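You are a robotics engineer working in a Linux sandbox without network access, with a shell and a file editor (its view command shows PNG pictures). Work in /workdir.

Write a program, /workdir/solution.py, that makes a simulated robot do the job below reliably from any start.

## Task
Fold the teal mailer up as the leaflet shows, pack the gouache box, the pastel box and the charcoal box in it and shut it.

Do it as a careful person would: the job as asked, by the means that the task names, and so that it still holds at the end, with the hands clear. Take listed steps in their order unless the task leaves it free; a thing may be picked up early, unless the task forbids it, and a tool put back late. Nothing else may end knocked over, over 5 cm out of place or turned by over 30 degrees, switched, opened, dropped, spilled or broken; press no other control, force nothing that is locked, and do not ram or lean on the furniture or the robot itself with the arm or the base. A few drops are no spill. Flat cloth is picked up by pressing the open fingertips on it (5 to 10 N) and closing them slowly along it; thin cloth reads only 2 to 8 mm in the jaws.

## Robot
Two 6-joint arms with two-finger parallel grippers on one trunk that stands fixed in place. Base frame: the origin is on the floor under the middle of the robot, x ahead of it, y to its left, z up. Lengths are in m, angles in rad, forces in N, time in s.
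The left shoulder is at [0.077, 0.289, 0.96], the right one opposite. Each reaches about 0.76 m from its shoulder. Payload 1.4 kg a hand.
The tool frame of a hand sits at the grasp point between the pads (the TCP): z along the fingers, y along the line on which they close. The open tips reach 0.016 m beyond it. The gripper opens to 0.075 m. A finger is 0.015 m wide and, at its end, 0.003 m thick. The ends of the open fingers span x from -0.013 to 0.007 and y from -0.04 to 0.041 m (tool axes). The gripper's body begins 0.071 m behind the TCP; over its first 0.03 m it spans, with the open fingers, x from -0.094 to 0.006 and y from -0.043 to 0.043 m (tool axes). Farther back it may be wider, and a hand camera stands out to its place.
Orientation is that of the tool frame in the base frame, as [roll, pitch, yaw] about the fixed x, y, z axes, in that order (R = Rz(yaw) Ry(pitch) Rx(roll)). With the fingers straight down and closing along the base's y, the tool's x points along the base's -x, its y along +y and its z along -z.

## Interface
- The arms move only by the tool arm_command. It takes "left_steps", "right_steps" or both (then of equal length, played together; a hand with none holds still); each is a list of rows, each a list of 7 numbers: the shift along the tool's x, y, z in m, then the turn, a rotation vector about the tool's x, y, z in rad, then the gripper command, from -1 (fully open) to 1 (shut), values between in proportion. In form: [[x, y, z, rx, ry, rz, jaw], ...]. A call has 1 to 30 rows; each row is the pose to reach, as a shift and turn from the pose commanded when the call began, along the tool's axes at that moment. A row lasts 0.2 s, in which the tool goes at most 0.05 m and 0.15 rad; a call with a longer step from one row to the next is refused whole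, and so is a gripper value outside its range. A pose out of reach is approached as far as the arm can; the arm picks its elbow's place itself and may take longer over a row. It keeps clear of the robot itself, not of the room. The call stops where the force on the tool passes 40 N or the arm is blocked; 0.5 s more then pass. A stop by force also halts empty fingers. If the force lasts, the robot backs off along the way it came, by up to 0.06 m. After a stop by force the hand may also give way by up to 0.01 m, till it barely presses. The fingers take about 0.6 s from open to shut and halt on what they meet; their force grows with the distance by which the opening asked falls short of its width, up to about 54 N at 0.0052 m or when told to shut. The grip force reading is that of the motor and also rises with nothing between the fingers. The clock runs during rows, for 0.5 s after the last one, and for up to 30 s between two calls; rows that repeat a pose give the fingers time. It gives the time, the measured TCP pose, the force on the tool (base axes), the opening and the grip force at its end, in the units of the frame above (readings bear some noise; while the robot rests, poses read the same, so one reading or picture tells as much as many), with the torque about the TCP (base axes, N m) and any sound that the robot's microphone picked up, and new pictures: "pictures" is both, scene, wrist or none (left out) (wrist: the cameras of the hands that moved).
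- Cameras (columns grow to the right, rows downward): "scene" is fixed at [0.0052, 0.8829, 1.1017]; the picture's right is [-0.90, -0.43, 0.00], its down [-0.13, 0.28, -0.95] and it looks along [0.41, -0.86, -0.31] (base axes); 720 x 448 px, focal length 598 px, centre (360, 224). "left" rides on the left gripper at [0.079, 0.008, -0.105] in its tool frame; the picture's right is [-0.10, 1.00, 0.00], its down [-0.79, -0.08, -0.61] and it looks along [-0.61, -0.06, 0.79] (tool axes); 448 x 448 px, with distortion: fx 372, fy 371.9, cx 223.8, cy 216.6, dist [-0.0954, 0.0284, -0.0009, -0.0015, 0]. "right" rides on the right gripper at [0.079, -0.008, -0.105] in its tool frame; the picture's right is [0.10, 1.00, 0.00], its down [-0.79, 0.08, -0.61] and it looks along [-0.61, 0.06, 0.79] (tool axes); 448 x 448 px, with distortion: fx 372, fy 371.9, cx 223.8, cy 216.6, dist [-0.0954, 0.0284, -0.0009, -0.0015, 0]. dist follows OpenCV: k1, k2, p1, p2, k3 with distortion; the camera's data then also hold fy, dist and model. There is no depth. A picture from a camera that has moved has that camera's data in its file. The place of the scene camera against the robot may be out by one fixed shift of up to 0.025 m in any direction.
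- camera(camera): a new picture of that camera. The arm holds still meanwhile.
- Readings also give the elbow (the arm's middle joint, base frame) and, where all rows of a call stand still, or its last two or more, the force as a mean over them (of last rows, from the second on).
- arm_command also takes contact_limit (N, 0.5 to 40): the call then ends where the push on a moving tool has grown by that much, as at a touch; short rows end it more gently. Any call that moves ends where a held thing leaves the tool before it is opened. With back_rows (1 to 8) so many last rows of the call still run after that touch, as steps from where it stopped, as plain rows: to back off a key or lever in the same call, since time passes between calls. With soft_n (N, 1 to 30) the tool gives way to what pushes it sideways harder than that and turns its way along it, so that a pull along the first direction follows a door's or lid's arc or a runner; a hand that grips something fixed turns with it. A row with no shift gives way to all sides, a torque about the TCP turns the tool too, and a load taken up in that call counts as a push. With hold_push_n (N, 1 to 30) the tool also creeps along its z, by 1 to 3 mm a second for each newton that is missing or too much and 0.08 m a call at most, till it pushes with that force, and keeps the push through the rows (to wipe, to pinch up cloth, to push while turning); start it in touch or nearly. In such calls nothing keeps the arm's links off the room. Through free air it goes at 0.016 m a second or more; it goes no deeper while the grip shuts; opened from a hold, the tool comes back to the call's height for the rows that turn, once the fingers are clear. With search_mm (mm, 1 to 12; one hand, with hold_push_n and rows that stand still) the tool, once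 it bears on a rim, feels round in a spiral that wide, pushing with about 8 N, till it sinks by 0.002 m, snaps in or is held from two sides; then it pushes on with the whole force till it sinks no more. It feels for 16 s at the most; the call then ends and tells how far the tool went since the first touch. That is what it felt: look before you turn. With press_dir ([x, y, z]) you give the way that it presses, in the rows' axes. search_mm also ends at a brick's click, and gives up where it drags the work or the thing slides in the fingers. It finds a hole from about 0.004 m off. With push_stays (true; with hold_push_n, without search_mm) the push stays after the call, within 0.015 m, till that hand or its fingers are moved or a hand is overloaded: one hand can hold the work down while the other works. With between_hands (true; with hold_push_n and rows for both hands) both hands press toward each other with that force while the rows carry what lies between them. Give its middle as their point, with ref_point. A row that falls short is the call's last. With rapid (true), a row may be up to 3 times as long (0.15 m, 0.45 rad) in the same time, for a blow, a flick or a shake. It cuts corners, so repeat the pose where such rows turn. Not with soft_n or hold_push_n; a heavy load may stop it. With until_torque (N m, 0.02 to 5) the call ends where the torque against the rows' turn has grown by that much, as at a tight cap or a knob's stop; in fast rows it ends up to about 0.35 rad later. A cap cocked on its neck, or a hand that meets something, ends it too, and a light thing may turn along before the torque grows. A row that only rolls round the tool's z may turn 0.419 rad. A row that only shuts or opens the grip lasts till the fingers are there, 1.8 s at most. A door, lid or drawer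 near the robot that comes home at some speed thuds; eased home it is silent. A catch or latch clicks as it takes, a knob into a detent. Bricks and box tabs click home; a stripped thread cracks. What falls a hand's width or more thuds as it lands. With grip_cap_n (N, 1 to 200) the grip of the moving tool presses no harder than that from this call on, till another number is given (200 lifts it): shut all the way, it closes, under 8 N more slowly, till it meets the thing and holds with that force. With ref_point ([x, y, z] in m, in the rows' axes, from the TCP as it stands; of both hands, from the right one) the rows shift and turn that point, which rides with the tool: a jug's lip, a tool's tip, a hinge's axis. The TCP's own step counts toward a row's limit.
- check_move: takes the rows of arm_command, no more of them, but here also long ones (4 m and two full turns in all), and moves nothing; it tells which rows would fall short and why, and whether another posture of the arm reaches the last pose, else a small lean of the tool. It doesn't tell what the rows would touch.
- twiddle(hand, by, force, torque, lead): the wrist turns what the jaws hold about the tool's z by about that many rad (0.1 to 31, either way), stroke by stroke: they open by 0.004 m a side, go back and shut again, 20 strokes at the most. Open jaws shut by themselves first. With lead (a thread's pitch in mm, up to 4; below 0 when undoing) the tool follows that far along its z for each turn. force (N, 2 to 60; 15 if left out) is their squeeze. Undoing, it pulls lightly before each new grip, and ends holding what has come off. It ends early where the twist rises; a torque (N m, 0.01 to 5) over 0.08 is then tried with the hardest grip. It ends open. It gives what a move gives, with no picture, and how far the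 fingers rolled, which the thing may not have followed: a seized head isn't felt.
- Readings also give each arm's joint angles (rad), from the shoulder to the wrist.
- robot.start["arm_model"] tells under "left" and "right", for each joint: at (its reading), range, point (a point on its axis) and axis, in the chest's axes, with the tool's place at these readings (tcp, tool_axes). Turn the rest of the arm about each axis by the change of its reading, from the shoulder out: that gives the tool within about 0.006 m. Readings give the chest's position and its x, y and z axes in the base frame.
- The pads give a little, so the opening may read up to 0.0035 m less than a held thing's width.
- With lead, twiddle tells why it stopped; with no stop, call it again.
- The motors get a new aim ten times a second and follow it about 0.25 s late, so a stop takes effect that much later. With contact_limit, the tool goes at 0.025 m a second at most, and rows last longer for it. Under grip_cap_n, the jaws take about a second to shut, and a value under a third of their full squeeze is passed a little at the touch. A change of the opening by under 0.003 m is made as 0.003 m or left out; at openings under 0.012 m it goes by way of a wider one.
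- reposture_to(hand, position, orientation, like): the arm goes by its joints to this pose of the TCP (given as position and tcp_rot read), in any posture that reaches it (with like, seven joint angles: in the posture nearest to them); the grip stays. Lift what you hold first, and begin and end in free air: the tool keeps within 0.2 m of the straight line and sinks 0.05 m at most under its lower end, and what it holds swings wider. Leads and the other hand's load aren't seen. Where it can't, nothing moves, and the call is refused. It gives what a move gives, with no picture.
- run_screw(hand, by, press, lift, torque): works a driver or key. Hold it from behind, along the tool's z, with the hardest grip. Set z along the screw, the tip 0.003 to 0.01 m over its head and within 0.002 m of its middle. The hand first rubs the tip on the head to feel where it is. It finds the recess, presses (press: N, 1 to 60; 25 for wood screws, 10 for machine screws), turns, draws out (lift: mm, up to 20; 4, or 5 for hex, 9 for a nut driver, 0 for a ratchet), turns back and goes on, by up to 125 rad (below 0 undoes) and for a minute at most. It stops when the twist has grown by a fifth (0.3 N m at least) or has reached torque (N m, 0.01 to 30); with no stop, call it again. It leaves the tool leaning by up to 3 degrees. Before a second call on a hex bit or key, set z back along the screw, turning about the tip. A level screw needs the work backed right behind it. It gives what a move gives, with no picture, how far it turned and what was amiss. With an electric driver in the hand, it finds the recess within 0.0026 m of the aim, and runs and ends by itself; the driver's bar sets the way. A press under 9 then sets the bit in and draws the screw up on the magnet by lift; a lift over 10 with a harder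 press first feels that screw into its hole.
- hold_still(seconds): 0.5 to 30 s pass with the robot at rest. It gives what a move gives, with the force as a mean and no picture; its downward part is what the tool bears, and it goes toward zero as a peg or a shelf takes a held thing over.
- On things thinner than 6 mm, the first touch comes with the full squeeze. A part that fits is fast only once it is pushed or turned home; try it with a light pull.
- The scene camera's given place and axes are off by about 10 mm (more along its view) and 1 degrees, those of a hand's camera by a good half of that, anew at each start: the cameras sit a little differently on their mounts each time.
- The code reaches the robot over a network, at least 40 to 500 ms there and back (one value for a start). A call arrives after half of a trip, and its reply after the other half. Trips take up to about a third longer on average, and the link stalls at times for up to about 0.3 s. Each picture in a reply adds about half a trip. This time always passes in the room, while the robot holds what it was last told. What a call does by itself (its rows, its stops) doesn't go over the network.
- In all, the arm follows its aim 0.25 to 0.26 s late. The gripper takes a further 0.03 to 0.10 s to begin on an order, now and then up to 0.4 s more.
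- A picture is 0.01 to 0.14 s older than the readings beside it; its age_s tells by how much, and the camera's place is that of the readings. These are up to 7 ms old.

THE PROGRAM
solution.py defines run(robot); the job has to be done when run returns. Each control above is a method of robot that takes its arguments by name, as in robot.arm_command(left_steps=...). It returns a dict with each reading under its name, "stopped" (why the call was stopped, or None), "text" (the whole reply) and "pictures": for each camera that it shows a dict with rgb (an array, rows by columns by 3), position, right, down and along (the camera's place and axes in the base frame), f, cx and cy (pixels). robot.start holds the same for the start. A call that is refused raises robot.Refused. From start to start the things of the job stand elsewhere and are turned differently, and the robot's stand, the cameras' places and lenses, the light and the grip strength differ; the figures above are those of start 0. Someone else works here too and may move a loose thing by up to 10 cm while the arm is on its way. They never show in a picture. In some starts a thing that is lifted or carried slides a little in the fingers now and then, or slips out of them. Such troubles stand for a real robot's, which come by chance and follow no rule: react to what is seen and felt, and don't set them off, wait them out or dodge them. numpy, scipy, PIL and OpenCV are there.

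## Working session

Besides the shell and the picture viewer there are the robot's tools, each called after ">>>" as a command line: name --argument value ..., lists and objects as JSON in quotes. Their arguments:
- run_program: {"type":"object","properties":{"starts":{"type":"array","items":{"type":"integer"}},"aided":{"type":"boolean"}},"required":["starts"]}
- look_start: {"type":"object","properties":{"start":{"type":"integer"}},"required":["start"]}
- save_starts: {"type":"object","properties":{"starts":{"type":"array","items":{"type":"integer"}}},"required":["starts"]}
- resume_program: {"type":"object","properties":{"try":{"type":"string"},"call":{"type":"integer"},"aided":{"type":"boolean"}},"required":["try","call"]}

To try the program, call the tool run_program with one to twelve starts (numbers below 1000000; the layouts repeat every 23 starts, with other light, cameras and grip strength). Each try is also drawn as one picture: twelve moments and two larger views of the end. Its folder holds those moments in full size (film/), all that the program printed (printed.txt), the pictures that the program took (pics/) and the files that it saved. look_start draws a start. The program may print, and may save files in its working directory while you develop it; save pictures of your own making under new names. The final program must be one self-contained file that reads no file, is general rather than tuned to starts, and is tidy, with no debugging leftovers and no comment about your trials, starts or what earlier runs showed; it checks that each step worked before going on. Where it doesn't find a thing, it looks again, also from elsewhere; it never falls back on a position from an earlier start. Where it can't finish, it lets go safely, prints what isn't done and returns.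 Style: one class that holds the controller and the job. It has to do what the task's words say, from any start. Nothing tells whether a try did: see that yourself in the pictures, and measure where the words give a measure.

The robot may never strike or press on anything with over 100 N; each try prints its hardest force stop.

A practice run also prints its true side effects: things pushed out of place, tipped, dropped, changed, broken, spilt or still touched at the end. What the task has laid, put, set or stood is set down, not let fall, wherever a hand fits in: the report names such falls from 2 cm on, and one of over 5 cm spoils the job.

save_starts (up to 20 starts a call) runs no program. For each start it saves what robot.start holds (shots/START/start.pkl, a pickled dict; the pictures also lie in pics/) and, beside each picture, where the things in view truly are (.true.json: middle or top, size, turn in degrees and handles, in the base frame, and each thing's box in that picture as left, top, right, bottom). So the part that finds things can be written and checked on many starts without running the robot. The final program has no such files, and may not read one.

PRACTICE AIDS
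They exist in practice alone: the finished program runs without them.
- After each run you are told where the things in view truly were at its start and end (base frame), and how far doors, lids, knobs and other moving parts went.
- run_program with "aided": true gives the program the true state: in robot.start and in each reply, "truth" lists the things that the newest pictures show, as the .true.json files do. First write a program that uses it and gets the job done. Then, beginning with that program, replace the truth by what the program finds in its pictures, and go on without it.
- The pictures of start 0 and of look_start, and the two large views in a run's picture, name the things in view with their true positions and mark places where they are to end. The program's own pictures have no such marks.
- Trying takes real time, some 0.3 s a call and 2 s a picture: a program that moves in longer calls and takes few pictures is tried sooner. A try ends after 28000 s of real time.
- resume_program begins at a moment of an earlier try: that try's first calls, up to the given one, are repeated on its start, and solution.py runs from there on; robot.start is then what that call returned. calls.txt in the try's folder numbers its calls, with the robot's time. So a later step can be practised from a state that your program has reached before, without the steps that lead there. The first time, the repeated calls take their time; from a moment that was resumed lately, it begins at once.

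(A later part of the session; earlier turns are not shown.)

```bash
cd /workdir && cat fin/60_plan.py fin/62_shift.py fin/64_boxes.py
```

```text
    # ------------------------------------------------------------ finding room

    def room_for(self, points, radii=0.0):
        """The least gap between balls and the things that are to stay where they are."""
        return np.min([(block_gap(block, points) - radii).min(-1) for block in (*self.room.values(), *self.parked)], 0)

    def on_table(self, points):
        """How far points are within the table's edges."""
        return (self.table.half - np.abs((points - self.table.centre) @ self.table.axes))[..., :2].min(-1)

    def room_for_mailer(self, shape, places):
        origin, axes = placed(places)
        points = origin[:, None] + rim(shape) @ transposed(axes)
        gap = np.minimum(self.room_for(points), block_gap(PLATFORM, points).min(-1))
        return np.minimum(gap, self.on_table(points[:, :4]).min(-1) + 0.01)

    def room_for_arm(self, hand, k):
        """An arm's balls at keys, and its least room: to the things round it, and in its joints at 0.1 m a radian."""
        balls = body_balls(hand, joints_at(hand, k)[0], k.width)
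        gap = np.minimum(self.room_for(balls[..., OUTER_BALLS, :], BODY_RADII[OUTER_BALLS]),
                         (block_gap(PLATFORM, balls[..., 60:-3, :]) - BODY_RADII[60:-3]).min(-1) - 0.012)
        return balls, np.minimum(gap, 0.1 * self.order(hand, k)[2])

    def room_for_stage(self, stage, places):
        """The least room that the mailer and the arms have in a stage, with the mailer at each of many places."""
        room = self.room_for_mailer(stage.shape, places)
        for move in stage.moves:
            arms = {hand: [] for hand in HANDS}
            for hand, keys in move.items():
                for k in keys:
                    balls, gap = self.room_for_arm(hand, moved(k, *placed(places)))
                    for other in arms[OTHER[hand]]:
                        for a, b in ((balls, other), (other, balls)):
                            apart = least_gaps(a[:, -10:], BODY_RADII[-10:], b[:, 70:], BODY_RADII[70:])
                            gap = np.minimum(gap, apart.min(-1) - 0.022)
                    arms[hand].append(balls)
                    room = np.minimum(room, gap)
        return room

    def best_place(self, *names):
        """The place for the mailer with most room for a stage and, where that costs little, for the next ones."""
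        random, best = np.random.default_rng(1), np.array([STAGES[names[0]].place])
        for count, spread in ((250, 1.0), (100, 0.4), (80, 0.15)):
            moves = random.normal(size=(count, 3)) * (0.035, 0.07, 14 * DEG) * spread
            places = np.r_[best, best[random.integers(len(best), size=count)] + moves]
            rooms = np.minimum([self.room_for_stage(STAGES[name], places) for name in names], AMPLE)
            score = rooms[0] + 0.3 * rooms[1:].sum(0) - 0.01 * place_distance(places, STAGES[names[0]].place)
            best = places[np.argsort(-score)[:6]]
        return best[0]

    # ------------------------------------------------------------ moving the mailer

    def plan_pushes(self, goal):
        """Pushes that take the flat blank toward a place: for each the hand, its twist, its way and the blank's way."""
        grid, pushers = table_grid(0.015), [(hand, twist) for twist in (0, -70, 70) for hand in HANDS]
        reach = [np.minimum(self.room_for_arm(hand, pusher(hand, twist, grid))[1], self.on_table(grid)).astype(np.float32)
                 for hand, twist in pushers]
        least = min(self.room_for_mailer({}, self.x[None, PLACE])[0] - 0.006, 0.002)
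        beam, best = [(0.0, self.x[PLACE], [])], (3 * place_distance(self.x[PLACE], goal), [])
        for _ in range(7):
            options = []
            for cost, place, plan in beam:
                places, tips = pushed(place)
                cells, rooms = (tips - grid[0, 0])[..., 1::-1] / 0.015, []
                for (hand, twist), room in zip(pushers, reach):
                    distance = from_base(hand, tips)[0]
                    digs_in = (distance > 0.47) & (distance[:, 1:2] - distance[:, :1] > 0.01)
                    rooms.append(np.where(digs_in, -1, np.minimum(sample(room, cells), AMPLE - 0.005 * bool(twist))))
                rooms = np.minimum.accumulate(rooms, 2)
                usable, room = rooms.max(0) > 0.008, np.full(tips.shape[:2], -1.0)
                room[usable] = self.room_for_mailer({}, places[usable])
                for n, m in np.argwhere(np.minimum.accumulate(room, 1)[:, 1:] > least) + (0, 1):
                    tight = max(0.015 - room[n, m], 0) + max(0.02 - rooms[:, n, m].max(), 0)
                    step = (*pushers[rooms[:, n, m].argmax()], tips[n, :m + 1], places[n, :m + 1])
                    options.append((cost + 0.035 + 0.3 * PUSH_STEPS[m] + 1.5 * tight, places[n, m], plan + [step]))
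            beam = []
            for option in sorted(options, key=lambda option: option[0] + 1.5 * place_distance(option[1], goal))[:600]:
                if len(beam) < 14 and all(place_distance(option[1], other[1]) > 0.025 for other in beam):
                    beam.append(option)
                    best = min(best, (option[0] + 3 * place_distance(option[1], goal), option[2]), key=lambda pair: pair[0])
            beam = [option for option in beam if option[0] + 0.04 < best[0]]
        return best[1]

    def push(self, hand, twist, tips, places):
        """Pushes the flat blank by its rim, and looks where it got to."""
        self.park(OTHER[hand])
        start = pusher(hand, twist, tips[0])
        self.travel(hand, shifted(start, 0, 0, 40))
        self.move(hand, shifted(start, 0, 0, 8))
        self.move(hand, pressing(start, 3), speed=0.03)
        self.move(hand, *(pusher(hand, twist, tip, 3) for tip in tips[1:]), speed=0.08)
        self.move(hand, shifted(self.where(hand), 0, 0, 50))
        way = np.linalg.norm(tips[-1] - tips[0])
        self.x[PLACE] = places[-1]
        self.doubt(0.005 + 0.12 * way, 2 + 45 * way)
        self.look(hand, 1)

    def plan_carry(self, hand, held, shape, start, goal):
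        """Places that the mailer passes on the roomiest way to a goal, held at a key."""
        middles = (start + goal) / 2 + np.r_[np.zeros((1, 3)), self.random.normal(size=(120, 3)) * (0.04, 0.08, 0.25)]
        t = np.linspace(0, 1, 3 + int(place_distance(start, goal) / 0.02))[:, None, None]
        ways = np.swapaxes(start + t * (goal - start) + 4 * t * (1 - t) * (middles - middles[0]), 0, 1)
        places = ways[:, 1:-1].reshape(-1, 3)
        room = np.minimum(self.room_for_mailer(shape, places), self.room_for_arm(hand, moved(held, *placed(places)))[1])
        room = np.minimum(room.reshape(len(ways), -1).min(1), AMPLE)
        return ways[np.argmax(room - 0.05 * place_distance(middles, middles[0]))]

    def carry(self, hand, goal, lift):
        """Moves the mailer with the hand that holds it, and looks at it with the other one."""
        held = self.in_mailer(self.aim[hand])
        way = self.plan_carry(hand, held, self.x[ANGLES], self.x[PLACE], goal)
        self.park(OTHER[hand])
        self.move(hand, *(moved(shifted(held, 0, 0, lift), *placed(place)) for place in way), speed=0.07, spin=0.4)
        self.move(hand, moved(held, *placed(goal)), speed=0.03)
        self.x[PLACE] = goal
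        self.doubt(0.008, 4, 2)
        self.look(OTHER[hand])

    def has_room(self, name):
        """Whether the mailer lies well enough for a stage."""
        here, there = self.room_for_stage(STAGES[name], np.array([self.x[PLACE], self.places[name]]))
        return here > min(0.012, there - 0.006)

    # ------------------------------------------------------------ handling the boxes

    @staticmethod
    def mailer_points(angles, places):
        """Points all over the mailer, at each of some places."""
        grid = np.stack(np.meshgrid(np.arange(-0.24, 0.25, 0.02), np.arange(-0.13, 0.31, 0.02), [CARD / 2]), -1).reshape(-1, 3)
        points = [grid[panel_gap(name, grid) < 0] @ R.T + t for name, (R, t) in panel_frames(angles).items()]
        origins, axes = placed(places)
        return (origins[:, None] + np.vstack([rim(angles), *points]) @ transposed(axes)).reshape(-1, 3)

    def busy_points(self):
        """Points all over the part of the table that the mailer and the hands are going to sweep."""
        walls, pushes = self.places["walls"], self.plan_pushes(self.places["walls"])
        points = [self.mailer_points({}, np.vstack([self.x[PLACE], walls, *(push[3] for push in pushes)])),
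                  self.mailer_points(WALLS_UP, self.plan_carry("left", HOLDS["front wall"][0], WALLS_UP, walls, self.places["right ears"]))]
        points += [self.mailer_points(stage.shape, self.places[name][None]) for name, stage in STAGES.items()]
        points += [push[2] + (dx, dy, 0) for push in pushes for dx in (-0.015, 0.015) for dy in (-0.015, 0.015)]
        for name, stage in STAGES.items():
            for hand, keys in (pair for move in stage.moves for pair in move.items()):
                for k in keys:
                    balls = body_balls(hand, joints_at(hand, moved(k, *placed(self.places[name])))[0], k.width)
                    low = balls[:, 2] - BODY_RADII < TABLE_Z + 0.052
                    points += [balls[low] + BODY_RADII[low, None] * Rz(a)[:, 0] * 0.8 for a in range(6)]
        return np.vstack(points)

    def level_of(self, name):
        """How high a box lies, in mm: on another box, on the flat blank or on the table."""
        if name in self.beneath:
            return self.level_of(self.beneath[name]) + BOXES[self.beneath[name]][0][2]
        origin, axes = self.mailer()
        gap = min(panel_gap(panel, (placed(self.boxes[name])[0] - origin) @ axes) for panel in PANELS)
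        return CARD / MM * (gap < 0.01 and self.angle("front") < 45)

    def block_of(self, name):
        return box_block(name, self.boxes[name], self.level_of(name))

    def room_for_grasp(self, name, k, over_others=False):
        """The least room that the right arm has at keys on a box, beside the mailer and the other boxes too."""
        balls, room = self.room_for_arm("right", k)
        room = np.minimum(room, self.room_for_arm("right", shifted(k, 0, 0, 40))[1])
        room = np.minimum(room, (balls[..., 52:, 2] - BODY_RADII[52:]).min(-1) - TABLE_Z)
        origin, axes = self.mailer()
        for panel, (R, t) in panel_frames(self.x[ANGLES]).items():
            if self.angle("front") > 45:
                room = np.minimum(room, (panel_gap(panel, ((balls - origin) @ axes - t) @ R) - BODY_RADII).min(-1))
        for other in self.boxes:
            if other != name and not (over_others and np.linalg.norm(self.block_of(other).centre - k.tip) < 0.05):
                room = np.minimum(room, (block_gap(self.block_of(other), balls) - BODY_RADII).min(-1) + 0.004)
        return room

    def plan_grasp(self, name, upright):
        """How best to take a box, and by how much the hand is turned from it; None if it cannot be taken."""
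        (length, width, _), options = BOXES[name][0], []
        for lean in (15, 5, 25) if upright else (15, 5, 25, -10, 35, 45):
            for roll, along in [(0, 0)] if upright else [(r, a * length) for r in (0, -12, 12) for a in (0, -0.25, 0.25)]:
                for grasp in (Grasp(lean, roll, along, 75), Grasp(lean, roll, along, width + 16)):
                    awkward = abs(lean - 15) / 10 + abs(roll) / 4 + abs(along) / 12 + (grasp.opening < 75) * 3
                    for flip in (0, math.pi):
                        k = box_key(self.boxes[name] + flip * UP, self.level_of(name), grasp)
                        room = self.room_for_grasp(name, k, name in self.beneath) / MM
                        if room > 5:
                            options.append((min(room, 18) - awkward, grasp, flip))
        return max(options)[1:] if options else None

    def leeway(self, name, places, busy):
        """How far a box at each of some places is from the points that will be swept."""
        origins, axes = placed(places)
        return np.minimum(busy.query((origins[:, None] + box_outline(name) @ transposed(axes))[..., :2])[0].min(1), 0.06)

    def parking_place(self, name, grasp, busy):
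        """Where a held box is best out of the way and can be taken again: the place, and the box under it or None."""
        handy, others = Grasp(20, 0, 0, BOXES[name][0][1] + 16), [other for other in self.boxes if other != name]
        grid = table_grid(0.015).reshape(-1, 3)
        distance, bearing = from_base("right", grid)
        near = (self.on_table(grid) > 0.03) & (self.room_for(grid[:, None]) > 0.03) & (distance < 0.6)
        places = np.vstack([np.c_[grid[near, :2], (bearing[near] + twist) * DEG] for twist in range(-90, 91, 30)])
        origins, axes = placed(places)
        outlines = origins[:, None] + box_outline(name) @ transposed(axes)
        room = np.minimum(self.on_table(outlines).min(1) + 0.005, self.room_for(outlines))
        room = np.minimum(room, self.leeway(name, places, cKDTree(self.mailer_points(self.x[ANGLES], self.x[None, PLACE])[:, :2])) - 0.012)
        for other in others:
            room = np.minimum(room, block_gap(self.block_of(other), outlines + 0.008 * UP).min(1) - 0.012)
        places, room = places[room > 0.007], room[room > 0.007]
        for way in (grasp, handy):
            room = np.minimum(room, self.room_for_grasp(name, box_key(places, 0, way)))
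        options = [(places, room, None)]
        for other in set(others) - set(self.beneath.values()):
            level = self.level_of(other) + BOXES[other][0][2]
            for place in (self.boxes[other], self.boxes[other] + math.pi * UP):
                room = min(self.room_for_grasp(name, box_key(place, level, way), True) for way in (grasp, handy))
                options.append((place[None], np.array([room]), other))
        best = (0.0, None, None)
        for places, room, other in options:
            leeway = self.leeway(name, places, busy)
            if other:
                leeway = np.minimum(leeway, self.leeway(other, places, busy))
                room = room * (leeway > LEEWAY)
            scores = np.minimum(leeway, LEEWAY + 0.004 if other else 0.03) + 0.2 * leeway * (not other) + np.minimum(room, 0.018)
            scores = (scores + 0.05 - 0.005 * place_distance(places, self.boxes[name])) * (room > 0.007)
            if len(scores) and scores.max() > best[0]:
                best = (scores.max(), places[scores.argmax()], other)
        if not best[0]:
            raise RuntimeError(f"there is no place to put the {name} box aside")
        return best[1:]

    def sight_box(self, name, view, reach):
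        """Looks for a box in a picture, near where it is thought to be."""
        score, place = self.see_box(view, name, self.boxes[name][:2], reach, self.level_of(name) * MM)
        if score > BOX_LIKENESS:
            self.boxes[name] = place
        return score > BOX_LIKENESS

    def locate_box(self, name):
        """Looks at a box from close by; if it is not there, round about; and then all over the table."""
        self.park("left")
        for reach, distances in ((0.04, (0.17, 0.25)), (0.12, (0.24, 0.32)), (0.15, (0.3, 0.42)), (0.15, (0.3, 0.42))):
            options = self.viewpoints("right", self.block_of(name).centre, 20, distances) if name in self.boxes else []
            if options:
                self.travel("right", min(options, key=lambda k: (k.R @ SIGHT)[2] + self.random.uniform(0, reach * 2)))
                if self.sight_box(name, self.snap("right"), reach):
                    return
        self.boxes.pop(name, None)
        self.beneath.pop(name, None)
        self.note_boxes(self.survey(("right",)))
        if name not in self.boxes:
            raise RuntimeError(f"the {name} box is not to be seen")

    def note_boxes(self, views):
        """Finds the boxes whose places are not known."""
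        sightings = self.find_boxes(views, [name for name in BOXES if name not in self.boxes and name not in self.packed])
        for score, name, place in sorted(((s, name, p) for name in sightings for s, p in sightings[name]), key=lambda s: -s[0]):
            apart = all(np.linalg.norm((place - other)[:2]) > 0.03 for other in self.boxes.values())
            if score > BOX_LIKENESS - 0.05 and name not in self.boxes and apart:
                self.boxes[name] = place

    def draw_near(self, name):
        """Draws a box that cannot be grasped toward the arm with a fingertip, by one end, so that it turns too."""
        (origin, axes), (length, width, _) = placed(self.boxes[name]), BOXES[name][0]
        radial, options = Rz(from_base("right", origin)[1] * DEG)[:, 0], []
        spots = [(a * length, s * width / 2, (0, s, 0)) for a in (-0.3, 0, 0.3) for s in (-1, 1)]
        for along, across, normal in spots + [(s * length / 2, 0, (s, 0, 0)) for s in (-1, 1)]:
            arm, outward = axes @ (along, across, 0) * MM, axes @ normal
            tips = origin + arm + np.outer((0.022, -0.04), outward) + (self.level_of(name) + 5) * MM * UP
            aligning = np.cross(arm, -outward)[2] * np.cross(axes[:, 0], radial)[2] * (axes[:, 0] @ radial)
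            for twist in (0, -70, 70):
                room = self.room_for_grasp(name, pusher("right", twist, tips)).min()
                options.append((outward @ radial + 40 * aligning + 10 * min(room, 0.02) - 9 * (room < 0.003), twist, tips))
        score, twist, tips = max(options, key=lambda option: option[0])
        if score < -5:
            raise RuntimeError(f"the {name} box is out of reach")
        start, end = (pusher("right", twist, tip) for tip in tips)
        self.travel("right", shifted(start, 0, 0, 45))
        self.move("right", start, speed=0.06, exact=True)
        self.move("right", end, speed=0.04)
        self.move("right", shifted(end, 0, 0, 45))
        self.boxes[name] = self.boxes[name] + (tips[1] - tips[0]) / 2

    def check_grip(self, name):
        if abs(self.width("right") / MM - BOXES[name][0][1]) > 5:
            raise RuntimeError(f"the {name} box is not in the fingers")

    def move_box(self, name, grasp, flip, goal, hover):
        """Takes a box, and sets it down from above at a key."""
        before, level = self.boxes[name], self.level_of(name)
        self.travel("right", shifted(box_key(before + flip * UP, level, grasp), 0, 0, 55))
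        if self.sight_box(name, self.snap("right"), 0.11) and place_distance(before, self.boxes[name]) > 0.02:
            raise RuntimeError(f"the {name} box has been moved")
        place = self.boxes[name]
        k = box_key(place + flip * UP, level, grasp)
        self.move("right", shifted(k, 0, 0, 22), exact=True)
        self.move("right", k, speed=0.06)
        self.move("right", k._replace(grip=True), hold=9, grip_cap_n=25)
        self.check_grip(name)
        self.move("right", shifted(k, 0, 0, 50)._replace(grip=True), speed=0.08)
        load = (self.block_of(name).centre + 0.8 * box_outline(name) @ Rz(place[2]).T - k.tip) @ k.R + TIP
        del self.boxes[name]
        self.beneath.pop(name, None)
        try:
            self.travel("right", shifted(goal, 0, 0, hover), np.c_[load, np.full(len(load), 0.012)])
            self.check_grip(name)
        except RuntimeError:
            self.boxes[name] = place
            raise
        self.move("right", shifted(goal, 0, 0, 10), speed=0.08, exact=True)
        self.move("right", pressing(shifted(goal, 0, 0, -1), 3), speed=0.03, hold=1)
        wide = opened(goal, BOXES[name][0][1] + 10)
        self.move("right", wide, hold=2, grip_cap_n=200)
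        self.move("right", shifted(wide, 0, 0, hover))

    def put_aside(self, name, busy):
        way = self.plan_grasp(name, False)
        if way is None:
            self.draw_near(name)
        else:
            place, other = self.parking_place(name, way[0], busy)
            level = self.level_of(other) + BOXES[other][0][2] if other else 0
            self.move_box(name, *way, box_key(place, level, way[0], True), 50)
            self.boxes[name] = place
            if other:
                self.beneath[name] = other

    def in_the_way(self, busy):
        """The boxes that lie where the work is to be done, the nearest to the right arm first."""
        names = [name for name in set(self.boxes) - set(self.beneath.values())
                 if self.leeway(name, self.boxes[name][None], busy)[0] < LEEWAY * (1 if name in self.handled else 2)]
        return sorted(names, key=lambda name: (self.handled.count(name), from_base("right", self.boxes[name])[0]))

    def clear_box(self, name, busy):
        self.handled.append(name)
        self.locate_box(name)
        self.put_aside(name, busy)
        self.locate_box(name)

    def pack(self, name):
        """Puts a box into the mailer, or else does what has to be done before that."""
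        busy = cKDTree(self.mailer_points(self.x[ANGLES], self.x[None, PLACE])[:, :2])
        while name in self.beneath.values():
            name = next(upper for upper, lower in self.beneath.items() if lower == name)
        self.locate_box(name)
        way = self.plan_grasp(name, True) if name == list(BOXES)[len(self.packed)] else None
        if way is None:
            return self.put_aside(name, busy)
        level = CARD / MM + sum(BOXES[other][0][2] for other in self.packed)
        self.move_box(name, *way, *self.at("right", in_tray(level + 5, way[0].opening, way[0].lean)), 100 - level)
        self.packed.append(name)
```

```bash
cd /workdir && cat fin/70_fold.py fin/80_job.py dev/devtail.py
```

```text
    # ------------------------------------------------------------ folding

    def at(self, side, *keys):
        """Keys for a side of the mailer, in the base frame."""
        return [moved(k, *self.mailer()) for k in for_side(side, keys)]

    def in_mailer(self, k):
        origin, axes = self.mailer()
        return moved(k, -origin @ axes, axes.T)

    def take_hold(self, side, name):
        """Holds the mailer with one hand, and puts it where the hand on the other side can work on it."""
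        hand, (k, wall) = OTHER[side], HOLDS[name]
        if self.holds.get(hand) == name:
            return
        self.let_go(hand)
        if self.holds.get(side, "").startswith("front") and wall == "front":
            self.let_go(side)
        if side not in self.holds:
            self.park(side)
        _, crease, axis, _, _ = PANELS[wall]
        leaning = swung(k, crease / MM, axis * (self.angle(wall) - 90 if wall != "base" else 0))
        wide = opened(leaning, 40 if name in ("front wall", "back ear") else 30)
        self.travel(hand, *self.at(side, shifted(wide, 0, -40 * (wall == "back"), 100 - wide.tip[2] / MM)))
        self.move(hand, *self.at(side, wide), hold=1, exact=True)
        self.move(hand, *self.at(side, leaning), hold=2, grip_cap_n=200)
        self.holds[hand] = name
        if not 0.3 < self.width(hand) / k.width < 2:
            raise RuntimeError(f"the {hand} hand has no hold on the {name}")
        if wall == "back":
            k = swung(k, crease / MM, axis * 4)
            self.move(hand, *self.at(side, k), speed=0.04)
        self.move(hand, *self.at(side, bearing_down(k, 15 if wall == "back" else 9)), speed=0.04)
        if wall != "base":
            self.expect({wall: 90}, 4)

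    def let_go(self, hand):
        if self.holds.pop(hand, None):
            k = opened(self.where(hand), 34)
            self.move(hand, k, hold=1, grip_cap_n=200)
            self.move(hand, k._replace(tip=k.tip * (1, 1, 0) + (TABLE_Z + 0.105) * UP))
            self.doubt(0.002, 1, 1)

    def get_ready(self, stage, side, hold):
        """Takes hold of the mailer and, if it lies badly for a stage, carries it to a better place."""
        self.take_hold(side, hold)
        for _ in range(3):
            if not self.has_room(stage):
                self.let_go(side)
                self.carry(OTHER[side], self.places[stage], 2 if hold == "front rim" else 12)

    def bend(self, side, path, dwell=4.0):
        """Goes along a path with the fingers of one hand, and gives the crease time to take its set."""
        self.travel(side, *self.at(side, path.come[0]))
        self.move(side, *self.at(side, *path.come[1:]), speed=0.08)
        self.trace(side, self.at(side, *path.sweep))
        self.wait(dwell)
        self.move(side, *self.at(side, *path.leave))
        self.doubt(0.003, 1.5, 1)

    def pinch_up(self, name):
        """Lifts the edge of the flat front wall or tuck off the table, so that a finger gets under it."""
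        hand, span = ("right", 67) if name == "front" else ("left", 65)

        def go(*steps, **options):
            self.move(hand, *self.at("right", *(crease_pinch(name, *step) for step in steps)), **options)

        self.park(OTHER[hand])
        self.travel(hand, *self.at("right", crease_pinch(name, 40, -2.8, 75, 3)))
        go((10, -2.8, 75, 3), hold=1, exact=True)
        go((3, -2.8, 75, 3, 8), speed=0.03, hold=1)
        go((3, -2.8, span + 1, 0, 8), hold=1)
        go((3, -1.5, span, 0, 24))
        go((3, -1.5, span, 0, 24, True), hold=1, grip_cap_n=18)
        width = self.width(hand) / MM
        if width > span - 8:
            go(*((3, roll, width, 0, 24, True) for roll in (10, 20, 32)), spin=0.4)
        roll = 32 if width > span - 8 else 0
        go((3, roll, 75, 1, 10), hold=1, grip_cap_n=200)
        go((15, roll, 75, 1), (50, 0, 75))
        self.doubt(0.003, 1.5)
        self.expect({name: 10}, 8)
        self.look(hand)

    def raise_walls(self):
        """One hand ploughs the front wall over and holds it down, while the other does the same with the back wall."""
        front, back = front_wall_path(), back_wall_path()
        self.park("right")
        self.travel("left", *self.at("right", base_hold(50)))
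        self.move("left", *self.at("right", base_hold(12)))
        self.move("left", *self.at("right", base_hold(3, 20)), speed=0.03)
        self.travel("right", *self.at("right", front.come[0]))
        self.move("right", *self.at("right", front.come[1]))
        self.move("right", *self.at("right", front.come[2]), speed=0.03, hold=1, exact=True)
        self.move("right", *self.at("right", front.come[3]), speed=0.04)
        self.trace("right", self.at("right", *front.sweep))
        self.move("left", *self.at("right", shifted(base_hold(20), 0, 25, 0), shifted(base_hold(50), 0, 65, 0)))
        self.doubt(0.004, 2)
        self.expect({"front": 120}, 45)
        self.look("left")
        if self.angle("front") > 100:
            self.travel("left", *self.at("right", back.come[0]))
            self.move("left", *self.at("right", back.come[1]))
            self.move("left", *self.at("right", back.come[2]), speed=0.03, hold=1, exact=True)
            self.move("left", *self.at("right", back.come[3]), speed=0.04)
            self.move("left", *self.at("right", *back.come[4:]), speed=0.055)
            self.trace("left", self.at("right", *back.sweep[:5]))
            self.move("right", self.aim["right"]._replace(R=self.mailer()[1] @ hand_axes(0, 0, 73)))
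            self.trace("left", self.at("right", *back.sweep[5:]))
            self.wait(5)
            self.move("left", *self.at("right", *back.leave), speed=0.1)
            self.expect({"back": 65}, 30)
            self.expect({"lid": 0, "tuck": self.angle("tuck")}, 8)
        self.move("right", *self.at("right", *front.leave), speed=0.1)
        self.doubt(0.004, 2)
        self.expect({"front": min(self.angle("front"), 86)}, 10)
        self.look("right")

    def fold_ears(self, side):
        self.get_ready(f"{side} ears", side, "front wall")
        paths = {f"{side} back ear": back_ear_path(self.angle("back")), f"{side} front ear": front_ear_path()}
        for name, path in paths.items():
            if self.angle(name) < EAR_IN:
                self.bend(side, path)
                self.expect({name: 75}, 25)
                self.expect({"back": self.angle("back")}, 8)
        self.look(side)

    def lean_lid(self):
        self.bend("right", lid_lean_path(), 3)
        self.expect({"lid": -18}, 10)
        self.look("right")

    def fold_side(self, side):
        """The holding hand tips the mailer, so that the other gets under the flap and rolls it into a double wall."""
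        curled = sum(self.angle(f"{side} {name}") for name in SIDE_WALL) > 100
        holder, path = OTHER[side], side_path(curled)
        before = self.where(holder).tip
        held, = for_side(side, [self.in_mailer(self.aim[holder])])
        self.travel(side, *self.at(side, path.come[0]))
        self.move(side, *self.at(side, path.come[1]), speed=0.06)
        if not curled:
            self.move(holder, *self.at(side, shifted(swung(held, (-98, 0, 0), (0, -6, 0)), 0, 0, 1)), speed=0.06)
        self.move(side, *self.at(side, *path.come[2:]), speed=0.06)
        self.move(holder, *self.at(side, bearing_down(swung(held, held.tip / MM, (0, 3, 0)), 18)), speed=0.05)
        self.x[PLACE[:2]] += (self.where(holder).tip - before)[:2]
        self.trace(side, self.at(side, *path.sweep))
        self.wipe_down(side)
        self.move(holder, *self.at(side, held), speed=0.05)
        self.doubt(0.004, 2, 1)
        self.expect({f"{side} {name}": 90 for name in ("front ear", "back ear")}, 3)
        self.expect({f"{side} {name}": 88 if self.locked[side] else 75 for name in SIDE_WALL}, 6 if self.locked[side] else 22)
        self.look(side)

    def wipe_down(self, side):
        """Squeezes the double wall, and strokes the inner wall down with a light grip, so that its tabs find their slots."""
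        clicks = self.clicks
        for z, squeeze in ((15, 200), (25, 7)):
            self.move(side, *self.at(side, astride_side(z, 16, 93)), speed=0.03, grip_cap_n=200)
            self.move(side, *self.at(side, astride_side(z, 10, grip=True)), hold=5, grip_cap_n=squeeze)
            strokes = [pressing(astride_side(z, 10, grip=True), newtons) for z, newtons in ((z - 2, 4), (10, 7), (7, 9))]
            self.move(side, *self.at(side, *strokes), speed=0.008, hold=2, grip_cap_n=6)
            self.move(side, *self.at(side, astride_side(10, 16, 93)), hold=1, grip_cap_n=200)
            self.locked[side] |= self.clicks > clicks
            if self.locked[side]:
                break
        self.move(side, *self.at(side, astride_side(20, 30), astride_side(100, 30)))

    def press_side(self, side):
        """Presses on the top of the double wall till its tabs are fully home."""
        clicks = self.clicks
        self.travel(side, *self.at(side, on_side(100)))
        self.move(side, *self.at(side, on_side(76)), exact=True)
        self.move(side, *self.at(side, on_side(70, 4), on_side(70, 18)), speed=0.03, hold=3)
        self.move(side, *self.at(side, on_side(100)))
        self.locked[side] |= self.clicks > clicks
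        self.doubt(0.003, 1.5, 1)
        self.expect({f"{side} {name}": 90 if self.locked[side] else 75 for name in SIDE_WALL}, 3 if self.locked[side] else 20)
        self.look(side)

    def fold_wing(self, side):
        self.get_ready(f"{side} wing", side, "front rim")
        self.bend(side, wing_path(self.angle("lid")))
        self.expect({"lid": self.angle("lid")}, 8)
        self.expect({f"{side} wing": 75}, 30)
        self.look(side)

    def fold_tuck(self):
        self.get_ready("tuck", "right", "front rim")
        path = tuck_path(self.angle("lid"), self.angle("tuck"))
        come, sweep, leave = (self.at("right", *part) for part in path)
        self.travel("right", come[0])
        self.move("right", come[1], exact=True)
        self.move("right", *come[2:4], speed=0.04)
        self.move("right", come[4], hold=2, grip_cap_n=200)
        self.move("right", *sweep, speed=0.06, spin=0.4)
        self.wait(4)
        self.move("right", *leave[:4], speed=0.06)
        self.wait(2)
        self.move("right", leave[4], speed=0.06)
        self.move("right", leave[5], hold=1)
        self.move("right", leave[6])
        self.doubt(0.003, 1.5, 1)
        self.expect({"lid": -3}, 12)
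        self.expect({"tuck": 55}, 22)
        self.look("right")

    def shut(self):
        if not self.has_room("shutting"):
            self.get_ready("shutting", "right", "front rim")
        if self.holds:
            self.let_go("left")
            self.park("left")
            self.look("right")
        come, sweep, leave = (self.at("right", *part) for part in shutting_path(self.angle("lid"), self.angle("tuck")))
        self.travel("right", come[0])
        self.move("right", come[1], speed=0.05)
        self.trace("right", sweep, speed=0.05)
        self.move("right", *leave[:5], speed=0.05)
        self.wait(6)
        self.move("right", leave[5])
        self.doubt(0.006, 3)
        self.expect({"lid": 75}, 20)
        self.expect({"tuck": 85}, 15)
        self.look("right")

    # ------------------------------------------------------------ the job

    def withdraw(self):
        """Lets go of whatever is held, and takes both hands clear."""
        for hand in HANDS:
            try:
                self.let_go(hand)
                k = self.where(hand)
                if k.tip[2] < TABLE_Z + 0.1:
                    self.move(hand, k._replace(grip=False, width=min(k.width + 0.01, OPENING)), hold=1, grip_cap_n=200)
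                    self.move(hand, shifted(self.aim[hand], *(30 * UP - 40 * k.R[:, 2])), speed=0.06)
            except RuntimeError:
                continue
        for hand in HANDS:
            try:
                self.park(hand)
            except RuntimeError:
                continue

    def until(self, what, done, step, tries=4):
        """Repeats a step till its result is seen."""
        if what in self.finished:
            return
        for _ in range(tries):
            if done():
                break
            try:
                step()
            except RuntimeError as trouble:
                print(f"{what}: {trouble}")
                self.withdraw()
                self.doubt(0.01, 4, 5)
                self.look("right")
        if not done():
            raise RuntimeError(f"{what}: it does not come right")
        self.finished.append(what)

    def clear_table(self):
        if "clearing" in self.finished:
            return
        busy = cKDTree(self.busy_points()[:, :2])
        try:
            self.until("clearing", lambda: not self.in_the_way(busy), lambda: self.clear_box(self.in_the_way(busy)[0], busy), 10)
        except RuntimeError:
            self.finished.append("clearing")
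        self.parked = [self.block_of(name) for name in self.boxes if self.leeway(name, self.boxes[name][None], busy)[0] > 0.004]

    def work_on_walls(self):
        if not self.has_room("walls") and self.angle("front") > 60:
            self.get_ready("walls", "right", "front wall")
            self.let_go("left")
            return
        pushes = [] if self.has_room("walls") else self.plan_pushes(self.places["walls"])
        if pushes:
            self.push(*pushes[0])
        elif self.angle("front") < EDGE_UP:
            self.pinch_up("front")
        elif self.angle("tuck") + 4 * self.angle("back") < EDGE_UP:
            self.pinch_up("tuck")
        else:
            self.raise_walls()

    def side_stands(self, side):
        return self.angle(f"{side} outer") > 78 and self.angle(f"{side} top") + self.angle(f"{side} inner") > 160

    def work_on_side(self, side):
        if side == "left":
            self.get_ready("left side", "left", "side wall")
        elif self.holds.get("left") != "back ear":
            self.get_ready("right side", "left", "front wall")
            self.take_hold("right", "back ear")
        self.let_go(side)
        if self.angle("lid") > -10 and side == "right":
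            return self.lean_lid()
        if not self.side_stands(side):
            self.fold_side(side)
        if self.side_stands(side):
            self.press_side(side)

    def work_on_packing(self, name):
        if not self.has_room("packing"):
            self.get_ready("packing", "left", "side wall")
        if self.holds:
            for hand in HANDS:
                self.let_go(hand)
            self.park("left")
            self.look("right")
        self.parked = []
        self.pack(name)

    def do(self):
        self.clear_table()
        self.until("front and back walls", lambda: self.angle("front") > 70 and self.angle("back") > 55, self.work_on_walls, 24)
        for side in HANDS[::-1]:
            self.until(f"{side} ears", lambda: min(self.angle(f"{side} {end} ear") for end in ("front", "back")) > EAR_IN,
                       lambda: self.fold_ears(side))
        for side in HANDS[::-1]:
            self.until(f"{side} side wall", lambda: self.locked[side] and self.side_stands(side), lambda: self.work_on_side(side), 6)
        for name in BOXES:
            self.until(f"{name} box", lambda: name in self.packed, lambda: self.work_on_packing(name), 8)
        for side in HANDS:
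            self.until(f"{side} wing", lambda: self.angle(f"{side} wing") > 84, lambda: self.fold_wing(side))
        self.until("tuck", lambda: self.angle("tuck") > 50 and self.angle("lid") > -12, self.fold_tuck)
        self.until("lid", lambda: self.angle("lid") > 80, self.shut)
        self.withdraw()


# ======================================================== development only
import pickle, traceback, sys, glob, time
np.set_printoptions(precision=3, suppress=True, linewidth=200)
TRUE_NAME = {n: (n + ' wall' if n.split()[-1] in ('front', 'back', 'outer', 'inner') else n.replace('top', 'wall top')) for n in CREASES}
TRUE_NAME.update({'tuck': 'tuck flap', 'left wing': 'left lid wing', 'right wing': 'right lid wing'})
SHORT = {n: ''.join(w[0] for w in n.split()) if ' ' in n else n[0].upper() for n in CREASES}
def plain(v):
    if isinstance(v, (Key, Block)): return ('@' + type(v).__name__, *v)
    if isinstance(v, dict): return {k: plain(x) for k, x in v.items()}
    if isinstance(v, list): return [plain(x) for x in v]
    return v
def fancy(v):
    if isinstance(v, tuple) and v and isinstance(v[0], str) and v[0][0] == '@': return globals()[v[0][1:]](*v[1:])
    if isinstance(v, dict): return {k: fancy(x) for k, x in v.items()}
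    if isinstance(v, list): return [fancy(x) for x in v]
    return v
def print(*a): DEV.say('!!', *a)
class Dev(MailerJob):
    TRUST = False
    def __init__(self, robot):
        global DEV
        DEV = self
        self.calls, self.truth, self.fresh, self.log, self.looks, self.marks, self.t0, self.gauge, self.shown, self.seenat = 0, {}, [], [], [], {}, time.time(), None, {}, {}
        self.out = open('log.txt', 'w')
        super().__init__(robot); self.note(robot.start)
    def say(self, *a): self.out.write(' '.join(map(str, a)) + '\n'); self.out.flush()
    def note(self, r):
        self.fresh = [t['name'].replace('teal mailer ', '') for t in r.get('truth', [])]
        self.truth.update(zip(self.fresh, r.get('truth', []))); self.seenat.update({n: self.calls for n in self.fresh})
        if r.get('heard'): self.say('   heard', r['heard'], self.calls)
        if r.get('stopped'): self.say('   stop', self.calls, r['stopped'][11:].split(';')[0][:90])
    def call(self, control, **kw):
        r = super().call(control, **kw); self.calls += 1; self.note(r); return r
    def snap(self, hand):
        v = super().snap(hand); pic = dict(self.reply['pictures'][hand]); pic['rgb'] = cv2.imencode('.png', np.asarray(pic['rgb']))[1]
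        self.log.append(dict(call=self.calls, hand=hand, picture=pic, p=v.p, R=v.R, opening=v.opening, other=v.other_arm)); v.n = len(self.log) - 1
        return v
    def true_place(self, name='teal mailer'):
        t = self.truth[name]; p = np.array([*t['centre'][:2], t['yaw'] * DEG])
        if self.gauge is None: return p
        a, b = self.gauge; q = b + Rz(b[2] - a[2]) @ (p - a)
        return np.r_[q[:2], wrap(q[2] + 1.) - 1.]
    def true_angles(self):
        return {n: self.truth[TRUE_NAME[n]]['now'] for n in CREASES if TRUE_NAME[n] in self.truth}
    def get_bearings(self):
        super().get_bearings()
        if self.truth:
            self.gauge = (self.true_place(), self.x[PLACE].copy())
            self.say('boxes', {n: ((p - self.true_place(n + ' box'))[:2] / MM).round() for n, p in self.boxes.items() if n + ' box' in self.truth})
    def look(self, hand, least=2):
        n0, x0, P0, c0 = len(self.log), self.x.copy(), self.P.copy(), self.calls
        super().look(hand, least); f = lambda v: ','.join(f'{x:.0f}' for x in v)
        s = f'   look {len(self.looks)} {hand[0]}{len(self.log) - n0} @{f(self.x[PLACE] / (MM, MM, DEG))}'
        entry = dict(views=list(range(n0, len(self.log))), x0=x0, P0=P0, x=self.x.copy(), P=self.P.astype(np.float32), step=getattr(self, 'step', ''))
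        if self.truth:
            self.call('camera', camera='scene'); p, A = self.true_place(), self.true_angles(); t = self.truth['teal mailer']
            entry.update(place=p, angles=A, stale=[n for n in A if self.seenat[TRUE_NAME[n]] <= c0], tilt=t['tilt'])
            d = self.x[PLACE] - p; s += f' err {f((d[0] / MM, d[1] / MM, wrap(d[2]) / DEG))}' + (f' tilt{t["tilt"]}' if t['tilt'] else '')
            for n, a in A.items():
                if abs(a - self.shown.get(n, 0)) > 2.5 or abs(a - self.angle(n)) > 4:
                    s += f' {SHORT[n]}={a:.0f}' + ('?' if n in entry['stale'] else '') + (f'({self.angle(n):.0f})' if abs(a - self.angle(n)) > 2 else ''); self.shown[n] = a
            if self.TRUST:
                self.x[ARM['left']], self.x[ARM['right']] = x0[ARM['left']], x0[ARM['right']]; self.P = P0
                self.assume(PLACE, p, (.001, .001, .005)); self.assume(np.arange(POSE.start + 2, POSE.start + 5), 0, 1e-4)
                self.expect({n: a for n, a in A.items() if n not in entry['stale']}, 1)
                self.expect({n: x0[ANGLE[n]] / DEG for n in entry['stale']}, 3)
        else:
            for n in CREASES:
                if abs(self.angle(n) - self.shown.get(n, 0)) > 3: s += f' {SHORT[n]}={self.angle(n):.0f}'; self.shown[n] = self.angle(n)
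        self.looks.append(entry); self.say(s)
    def sight_box(self, name, view, reach):
        ok = super().sight_box(name, view, reach); e = ''
        if ok and name + ' box' in self.fresh: d = self.boxes[name] - self.true_place(name + ' box'); e = f'err {d[0] / MM:.0f},{d[1] / MM:.0f},{wrap(2 * d[2]) / 2 / DEG:.0f}'
        self.say(f'   {name} #{view.n} s{self.last_score:.2f}', e); return ok
    def see_box(self, *a, **kw):
        r = super().see_box(*a, **kw); self.last_score = r[0]; return r
    def until(self, what, done, step, tries=4):
        def marked():
            self.mark(); step()
        return super().until(what, done, marked, tries)
    def mark(self):
        d = {k: v for k, v in self.__dict__.items() if k not in ('robot', 'log', 'looks', 'marks', 'out', 't0', 'reply', 'last_view')}
        d['reply'] = {k: v for k, v in self.reply.items() if k != 'pictures'}
        d['last_view'] = {h: SimpleNamespace(**{k: x for k, x in vars(v).items() if k not in ('rgb', 'light', 'tint', 'teal', 'hidden')}) for h, v in self.last_view.items()}
        self.marks[self.calls] = pickle.dumps(plain(d)); self.say(f'#{self.calls}')
    def restore(self, run, call):
        L = pickle.load(open(glob.glob(f'/workdir/runs/{run}')[0] + '/log.pkl', 'rb')); self.__dict__.update(fancy(pickle.loads(L['marks'][call])))
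    def tips(self, tag, *hands):
        o, Q = self.mailer(); f = lambda v: ','.join(f'{x:.0f}' for x in v); s = f'      {tag} #{self.calls}'
        for h in hands:
            k = self.where(h); s += f' {h[0]}:{f((k.tip - o) @ Q / MM)} lag {f((self.aim[h].tip - k.tip) @ Q / MM)} w{k.width / MM:.1f}'
        if self.truth:
            self.call('camera', camera='scene'); d = self.true_place() - self.x[PLACE]; s += f' | {f(d @ Q / (MM, MM, DEG))} t{self.truth["teal mailer"]["tilt"]}'
            for n, a in self.true_angles().items():
                if abs(a - self.shown.get(n, 0)) > 2: s += f' {SHORT[n]}={a:.0f}'; self.shown[n] = a
        self.say(s)
    VERBOSE = False
    def move(self, hand, *keys, **kw):
        self.depth = getattr(self, 'depth', 0) + 1
        try: super().move(hand, *keys, **kw)
        finally: self.depth -= 1
        if self.VERBOSE and not self.depth: self.tips('', hand)
    def save(self):
        pickle.dump(dict(views=self.log, looks=self.looks, marks=self.marks, x=self.x, P=self.P, truth=self.truth), open('log.pkl', 'wb'))
def traced(name):
    inner = getattr(Dev, name)
    def outer(self, *a, **kw):
        self.step = name + ' ' + ' '.join(str(x) for x in a if isinstance(x, (str, bool, int))); self.say(' ', self.step); return inner(self, *a, **kw)
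    setattr(Dev, name, outer)
for _n in 'push carry pinch_up raise_walls take_hold fold_ears lean_lid fold_side wipe_down press_side fold_wing fold_tuck shut move_box draw_near survey'.split(): traced(_n)
def run(robot):
    c = Dev(robot)
    try: exp(c)
    except Exception: c.say(traceback.format_exc()[-900:])
    if c.truth: c.say('END', ' '.join(f'{SHORT[n]}={a:.0f}' for n, a in c.true_angles().items()))
    c.say('calls', c.calls, 'robot time', c.reply['time'], 'real', round(time.time() - c.t0), 'done:', c.finished[-1:]); c.save()
```

```bash
cd /workdir && cat tools/lib3.py tools/lk3.py tools/lk.py go mk2 dev/f2.py tools/sub.py
```

```text
import os; os.environ['OMP_NUM_THREADS']='1'; os.environ['OPENBLAS_NUM_THREADS']='1'
import glob, sys, pickle, json, time
for f in sorted(glob.glob('/workdir/fin/[0-8]*.py')): pass
exec(compile(''.join(open(f).read() for f in sorted(glob.glob('/workdir/fin/[0-8]*.py'))),'fin','exec'))
np.set_printoptions(precision=3, suppress=True, linewidth=190)
def load(run): return pickle.load(open(sorted(glob.glob(f'/workdir/runs/{run}'))[-1]+'/log.pkl','rb'))
def job(x=None,P=None):
    s=pickle.load(open('/workdir/shots/0/start.pkl','rb')); c=MailerJob(SimpleNamespace(start=s))
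    if x is not None: c.x,c.P=x.copy(),P.astype(float)
    return c
def view(c,d):
    v=make_view(d['hand'],d['picture'],d['p'],d['R'],d['opening'],d['other']); c.mask_arms(v); return v
def sheet(ims,cols,scale=1.,labels=None,out='/workdir/view/a.png'):
    ims=[cv2.resize(np.asarray(i).clip(0,255).astype(np.uint8),None,fx=scale,fy=scale,interpolation=cv2.INTER_AREA if scale<1 else cv2.INTER_CUBIC) for i in ims]
    for i,l in zip(ims,labels or ()): cv2.putText(i,str(l),(3,14),0,.5,(255,0,0),2)
    ims+=[ims[0]*0]*(-len(ims)%cols)
    cv2.imwrite(out,np.vstack([np.hstack(ims[i:i+cols]) for i in range(0,len(ims),cols)])[...,::-1])
def gauge(L,c):
    """maps true points into the estimate's frame"""
    t=L['views'][0]['truth']['teal mailer']; o,A=c.mailer(); B=Rz(t['yaw']*DEG); o0=np.array([*t['centre'][:2],.74])
    return lambda p:o+A@B.T@(np.array(p)-o0), c.x[PLACE][2]-t['yaw']*DEG
def roomjob(n):
    d=pickle.load(open(f'/workdir/view/room{n}.pkl','rb')); c=job(d['x'],d['P']); c.room={k:Block(*b) for k,b in d['room']}; c.table=Block(*d['table']); c.found={k:np.array(v) for k,v in d['boxes'].items()}
    for h in HANDS: c.reply[h+'_position'],c.reply[h+'_tcp_rot']=[.25,.3*SIDE[h],1.],[math.pi,0,math.pi]; c.settle(h)
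    return c
LAY=(0,1,5,9,10,11,15,16,17,18,19,21)
def view(c,d):
    pic=dict(d['picture'])
    if np.ndim(pic['rgb'])<3: pic['rgb']=cv2.imdecode(pic['rgb'],1)
    v=make_view(d['hand'],pic,d['p'],d['R'],d['opening'],d['other']); c.mask_arms(v); return v
def fancy(v):
    if isinstance(v, tuple) and v and isinstance(v[0], str) and v[0][0] == '@': return globals()[v[0][1:]](*v[1:])
    if isinstance(v, dict): return {k: fancy(x) for k, x in v.items()}
    if isinstance(v, list): return [fancy(x) for x in v]
    return v
def at_mark(L,call):
    c=job(); c.__dict__.update(fancy(pickle.loads(L['marks'][call]))); return c
__name__='x'; exec(open('/workdir/tools/lk.py').read())
SHORT = {n: ''.join(w[0] for w in n.split()) if ' ' in n else n[0].upper() for n in CREASES}
for a in sys.argv[1:]:
  run,_,ks=a.partition(':'); L=load(run if '_' in run else run+'*')
  for k,e in enumerate(L['looks']):
    if ks and str(k) not in ks.split(','): continue
    c=job(e['x0'],e['P0']); V=[view(c,L['views'][i]) for i in e['views']]; t=time.time()
    if not c.loose() and not ks: continue
    f=c.make_out(V); d=(f.x[PLACE]-e['place'])/(MM,MM,DEG)
    print(run,k,e['step'][:10],f'{len(f.matched)}/{len(f.expected)} {time.time()-t:.0f}s',d.round().astype(int),' '.join(f'{SHORT[n]}:{c.angle(n):.0f}>{f.x[i]/DEG:.0f}~{f.P[i,i]**.5/DEG:.0f}={e["angles"].get(n,0):.0f}' for n,i in ANGLE.items() if i in c.loose() or abs(f.x[i]/DEG-e['angles'].get(n,0))>5))
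exec(open('/workdir/tools/lib3.py').read())
def truex(c,e):
    x=e['x'].copy()
    for n,a in e['angles'].items(): x[ANGLE[n]]=a*DEG
    return x
def overlay(c,v,x,x2=None):
    im=v.rgb.clip(0,255).astype(np.uint8).copy(); im=(255*(im/255)**.75).astype(np.uint8)
    px,normal,H,own=c.expected_edges(v,x)
    free,found,off=teal_edges(v,px,normal,np.full(len(px),3.))
    for p,f,g in zip(px,free,found): cv2.circle(im,tuple(np.round(p).astype(int)),1,(255,255,0) if g else (255,0,0) if f else (90,90,255),-1)
    return im
if __name__=='__main__':
    ims=[];labels=[]
    for a in sys.argv[1:]:
        run,k=a.split(':'); L=load(run+'*'); e=L['looks'][int(k)]; c=job(e['x0'],e['P0'])
        for i in e['views']: ims.append(overlay(c,view(c,L['views'][i]),e['x'])); labels.append(f'{a} {i}')
    sheet(ims,min(4,len(ims)),.8,labels)
#!/bin/bash
# ./go RUN CALL [trust] : build a solution that resumes the job from a mark
printf "def exp(c):\n    c.restore('$1', $2); c.TRUST = ${3:-True}; c.do()\n" > /workdir/dev/fr.py; /workdir/mk2 dev/fr.py
#!/bin/bash
# ./mk2 dev/fN.py : final sources + dev tail + experiment
cd /workdir; cat fin/[0-8]*.py dev/devtail.py "$@" > solution.py; python3 -m py_compile solution.py
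def exp(c):
    c.TRUST = True; c.get_bearings(); c.do()
def sub(f,a,b,n=1):
    s=open(f).read(); assert s.count(a)>=1,(f,a); open(f,'w').write(s.replace(a,b) if n==0 else s.replace(a,b,n))
```

```bash
cd /workdir && ls -ld --time-style=full-iso runs/056* runs/057* runs/06* | awk '{print $7,$9}'; for d in runs/056*; do tail -1 $d/log.txt; done; cat runs/057_start1/log.txt | head -70
```

```text
15:03:03.504933604 runs/056_start0
15:03:05.846084360 runs/056_start1
15:03:32.252932375 runs/056_start10
15:03:18.056932982 runs/056_start11
15:03:16.588933045 runs/056_start15
15:03:17.252933016 runs/056_start16
15:03:30.600932446 runs/056_start17
15:03:27.044932598 runs/056_start18
15:03:13.756933166 runs/056_start19
15:03:32.128932381 runs/056_start21
15:03:03.744933593 runs/056_start5
15:03:03.400933608 runs/056_start9
15:51:19.752809873 runs/057_start1
16:02:30.600781214 runs/060_start1
16:08:34.260765678 runs/061_start1
16:10:54.748759676 runs/062_start1
16:14:42.732749936 runs/063_start1
16:22:58.192728770 runs/064_start1
calls 68 robot time 74.3 real 54
calls 69 robot time 89.4 real 57
calls 70 robot time 95.4 real 57
calls 68 robot time 83.4 real 57
calls 70 robot time 87.1 real 56
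calls 69 robot time 87.2 real 56
calls 70 robot time 90.9 real 58
calls 69 robot time 80.8 real 53
calls 68 robot time 72.1 real 53
calls 68 robot time 94.5 real 57
calls 70 robot time 85.0 real 55
calls 67 robot time 82.8 real 56
  survey 
boxes {'charcoal': array([-2.,  2.]), 'gouache': array([-2.,  1.]), 'pastel': array([-3.,  1.])}
#72
   pastel #32 s0.83 err -3,2,-1
  move_box pastel 50
   pastel #33 s0.73 err -2,1,-1
   pastel #34 s0.75 err -4,0,-1
#90
   charcoal #35 s0.79 err -3,-0,-1
  move_box charcoal 50
   charcoal #36 s0.34 
   charcoal #37 s0.67 err -3,-2,-1
#113
   gouache #38 s0.84 err -2,1,-0
  move_box gouache 50
   gouache #39 s0.74 err -2,1,1
   gouache #40 s0.75 err -2,-0,-1
#130
  push left 0
   look 0 l1 @371,21,-63 err -1,-1,-0
#139
  push left -70
   look 1 l1 @356,35,-45 err -2,-1,-1
#147
  push left -70
   look 2 l1 @396,69,-24 err -0,-1,-1
#155
  push left 0
   look 3 l1 @401,-10,-12 err -1,-1,-0
#163
  push left 0
   look 4 l1 @389,-7,-6 err -1,-1,-1
#171
  pinch_up front
   look 5 r2 @389,-8,-6 err -1,1,-0 F=11
#187
  pinch_up tuck
   look 6 l2 @389,-6,-6 err -1,-1,-1 T=12
#203
  raise_walls 
   look 7 l2 @389,-1,-6 err -1,-0,-0 F=143(122) lfe=-15(-0) rfe=-15(0)
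   look 8 r2 @388,-2,-2 err -1,1,0 F=88 B=77 lfe=-11(-15) lbe=-4(0) rfe=-11?(-15) rbe=-4(0)
#252
  fold_ears right
  take_hold right front wall
  carry left 12
   look 9 r2 @462,76,-105 err -1,0,-0 F=90
   look 10 r2 @464,76,-104 err 0,0,0 B=61 rfe=86 rbe=83
#295
  fold_ears left
  take_hold left front wall
   look 11 l2 @466,74,-105 err -0,-1,-0 lfe=90(75) lbe=84(75)
#331
  take_hold left front wall
  take_hold right back ear
   stop 337 stopped in row 3 (left hand): the arm was blocked; the comma
!! right side wall: the left hand was stopped: stopped in row 3 (left hand): the arm was blocked; the commanded pose is now the measured one
   look 12 r2 @465,75,-105 err -2,-0,-0 B=83
#352
  take_hold left front wall
  take_hold right back ear
   stop 363 stopped in row 3 (left hand): the arm was blocked; the comma
!! right side wall: the left hand was stopped: stopped in row 3 (left hand): the arm was blocked; the commanded pose is now the measured one
   look 13 r2 @465,74,-104 err -2,1,-0
#378
  take_hold left front wall
  take_hold right back ear
   stop 389 stopped in row 3 (left hand): the arm was blocked; the comma
!! right side wall: the left hand was stopped: stopped in row 3 (left hand): the arm was blocked; the commanded pose is now the measured one
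   look 14 r2 @464,72,-104 err -2,1,0
```

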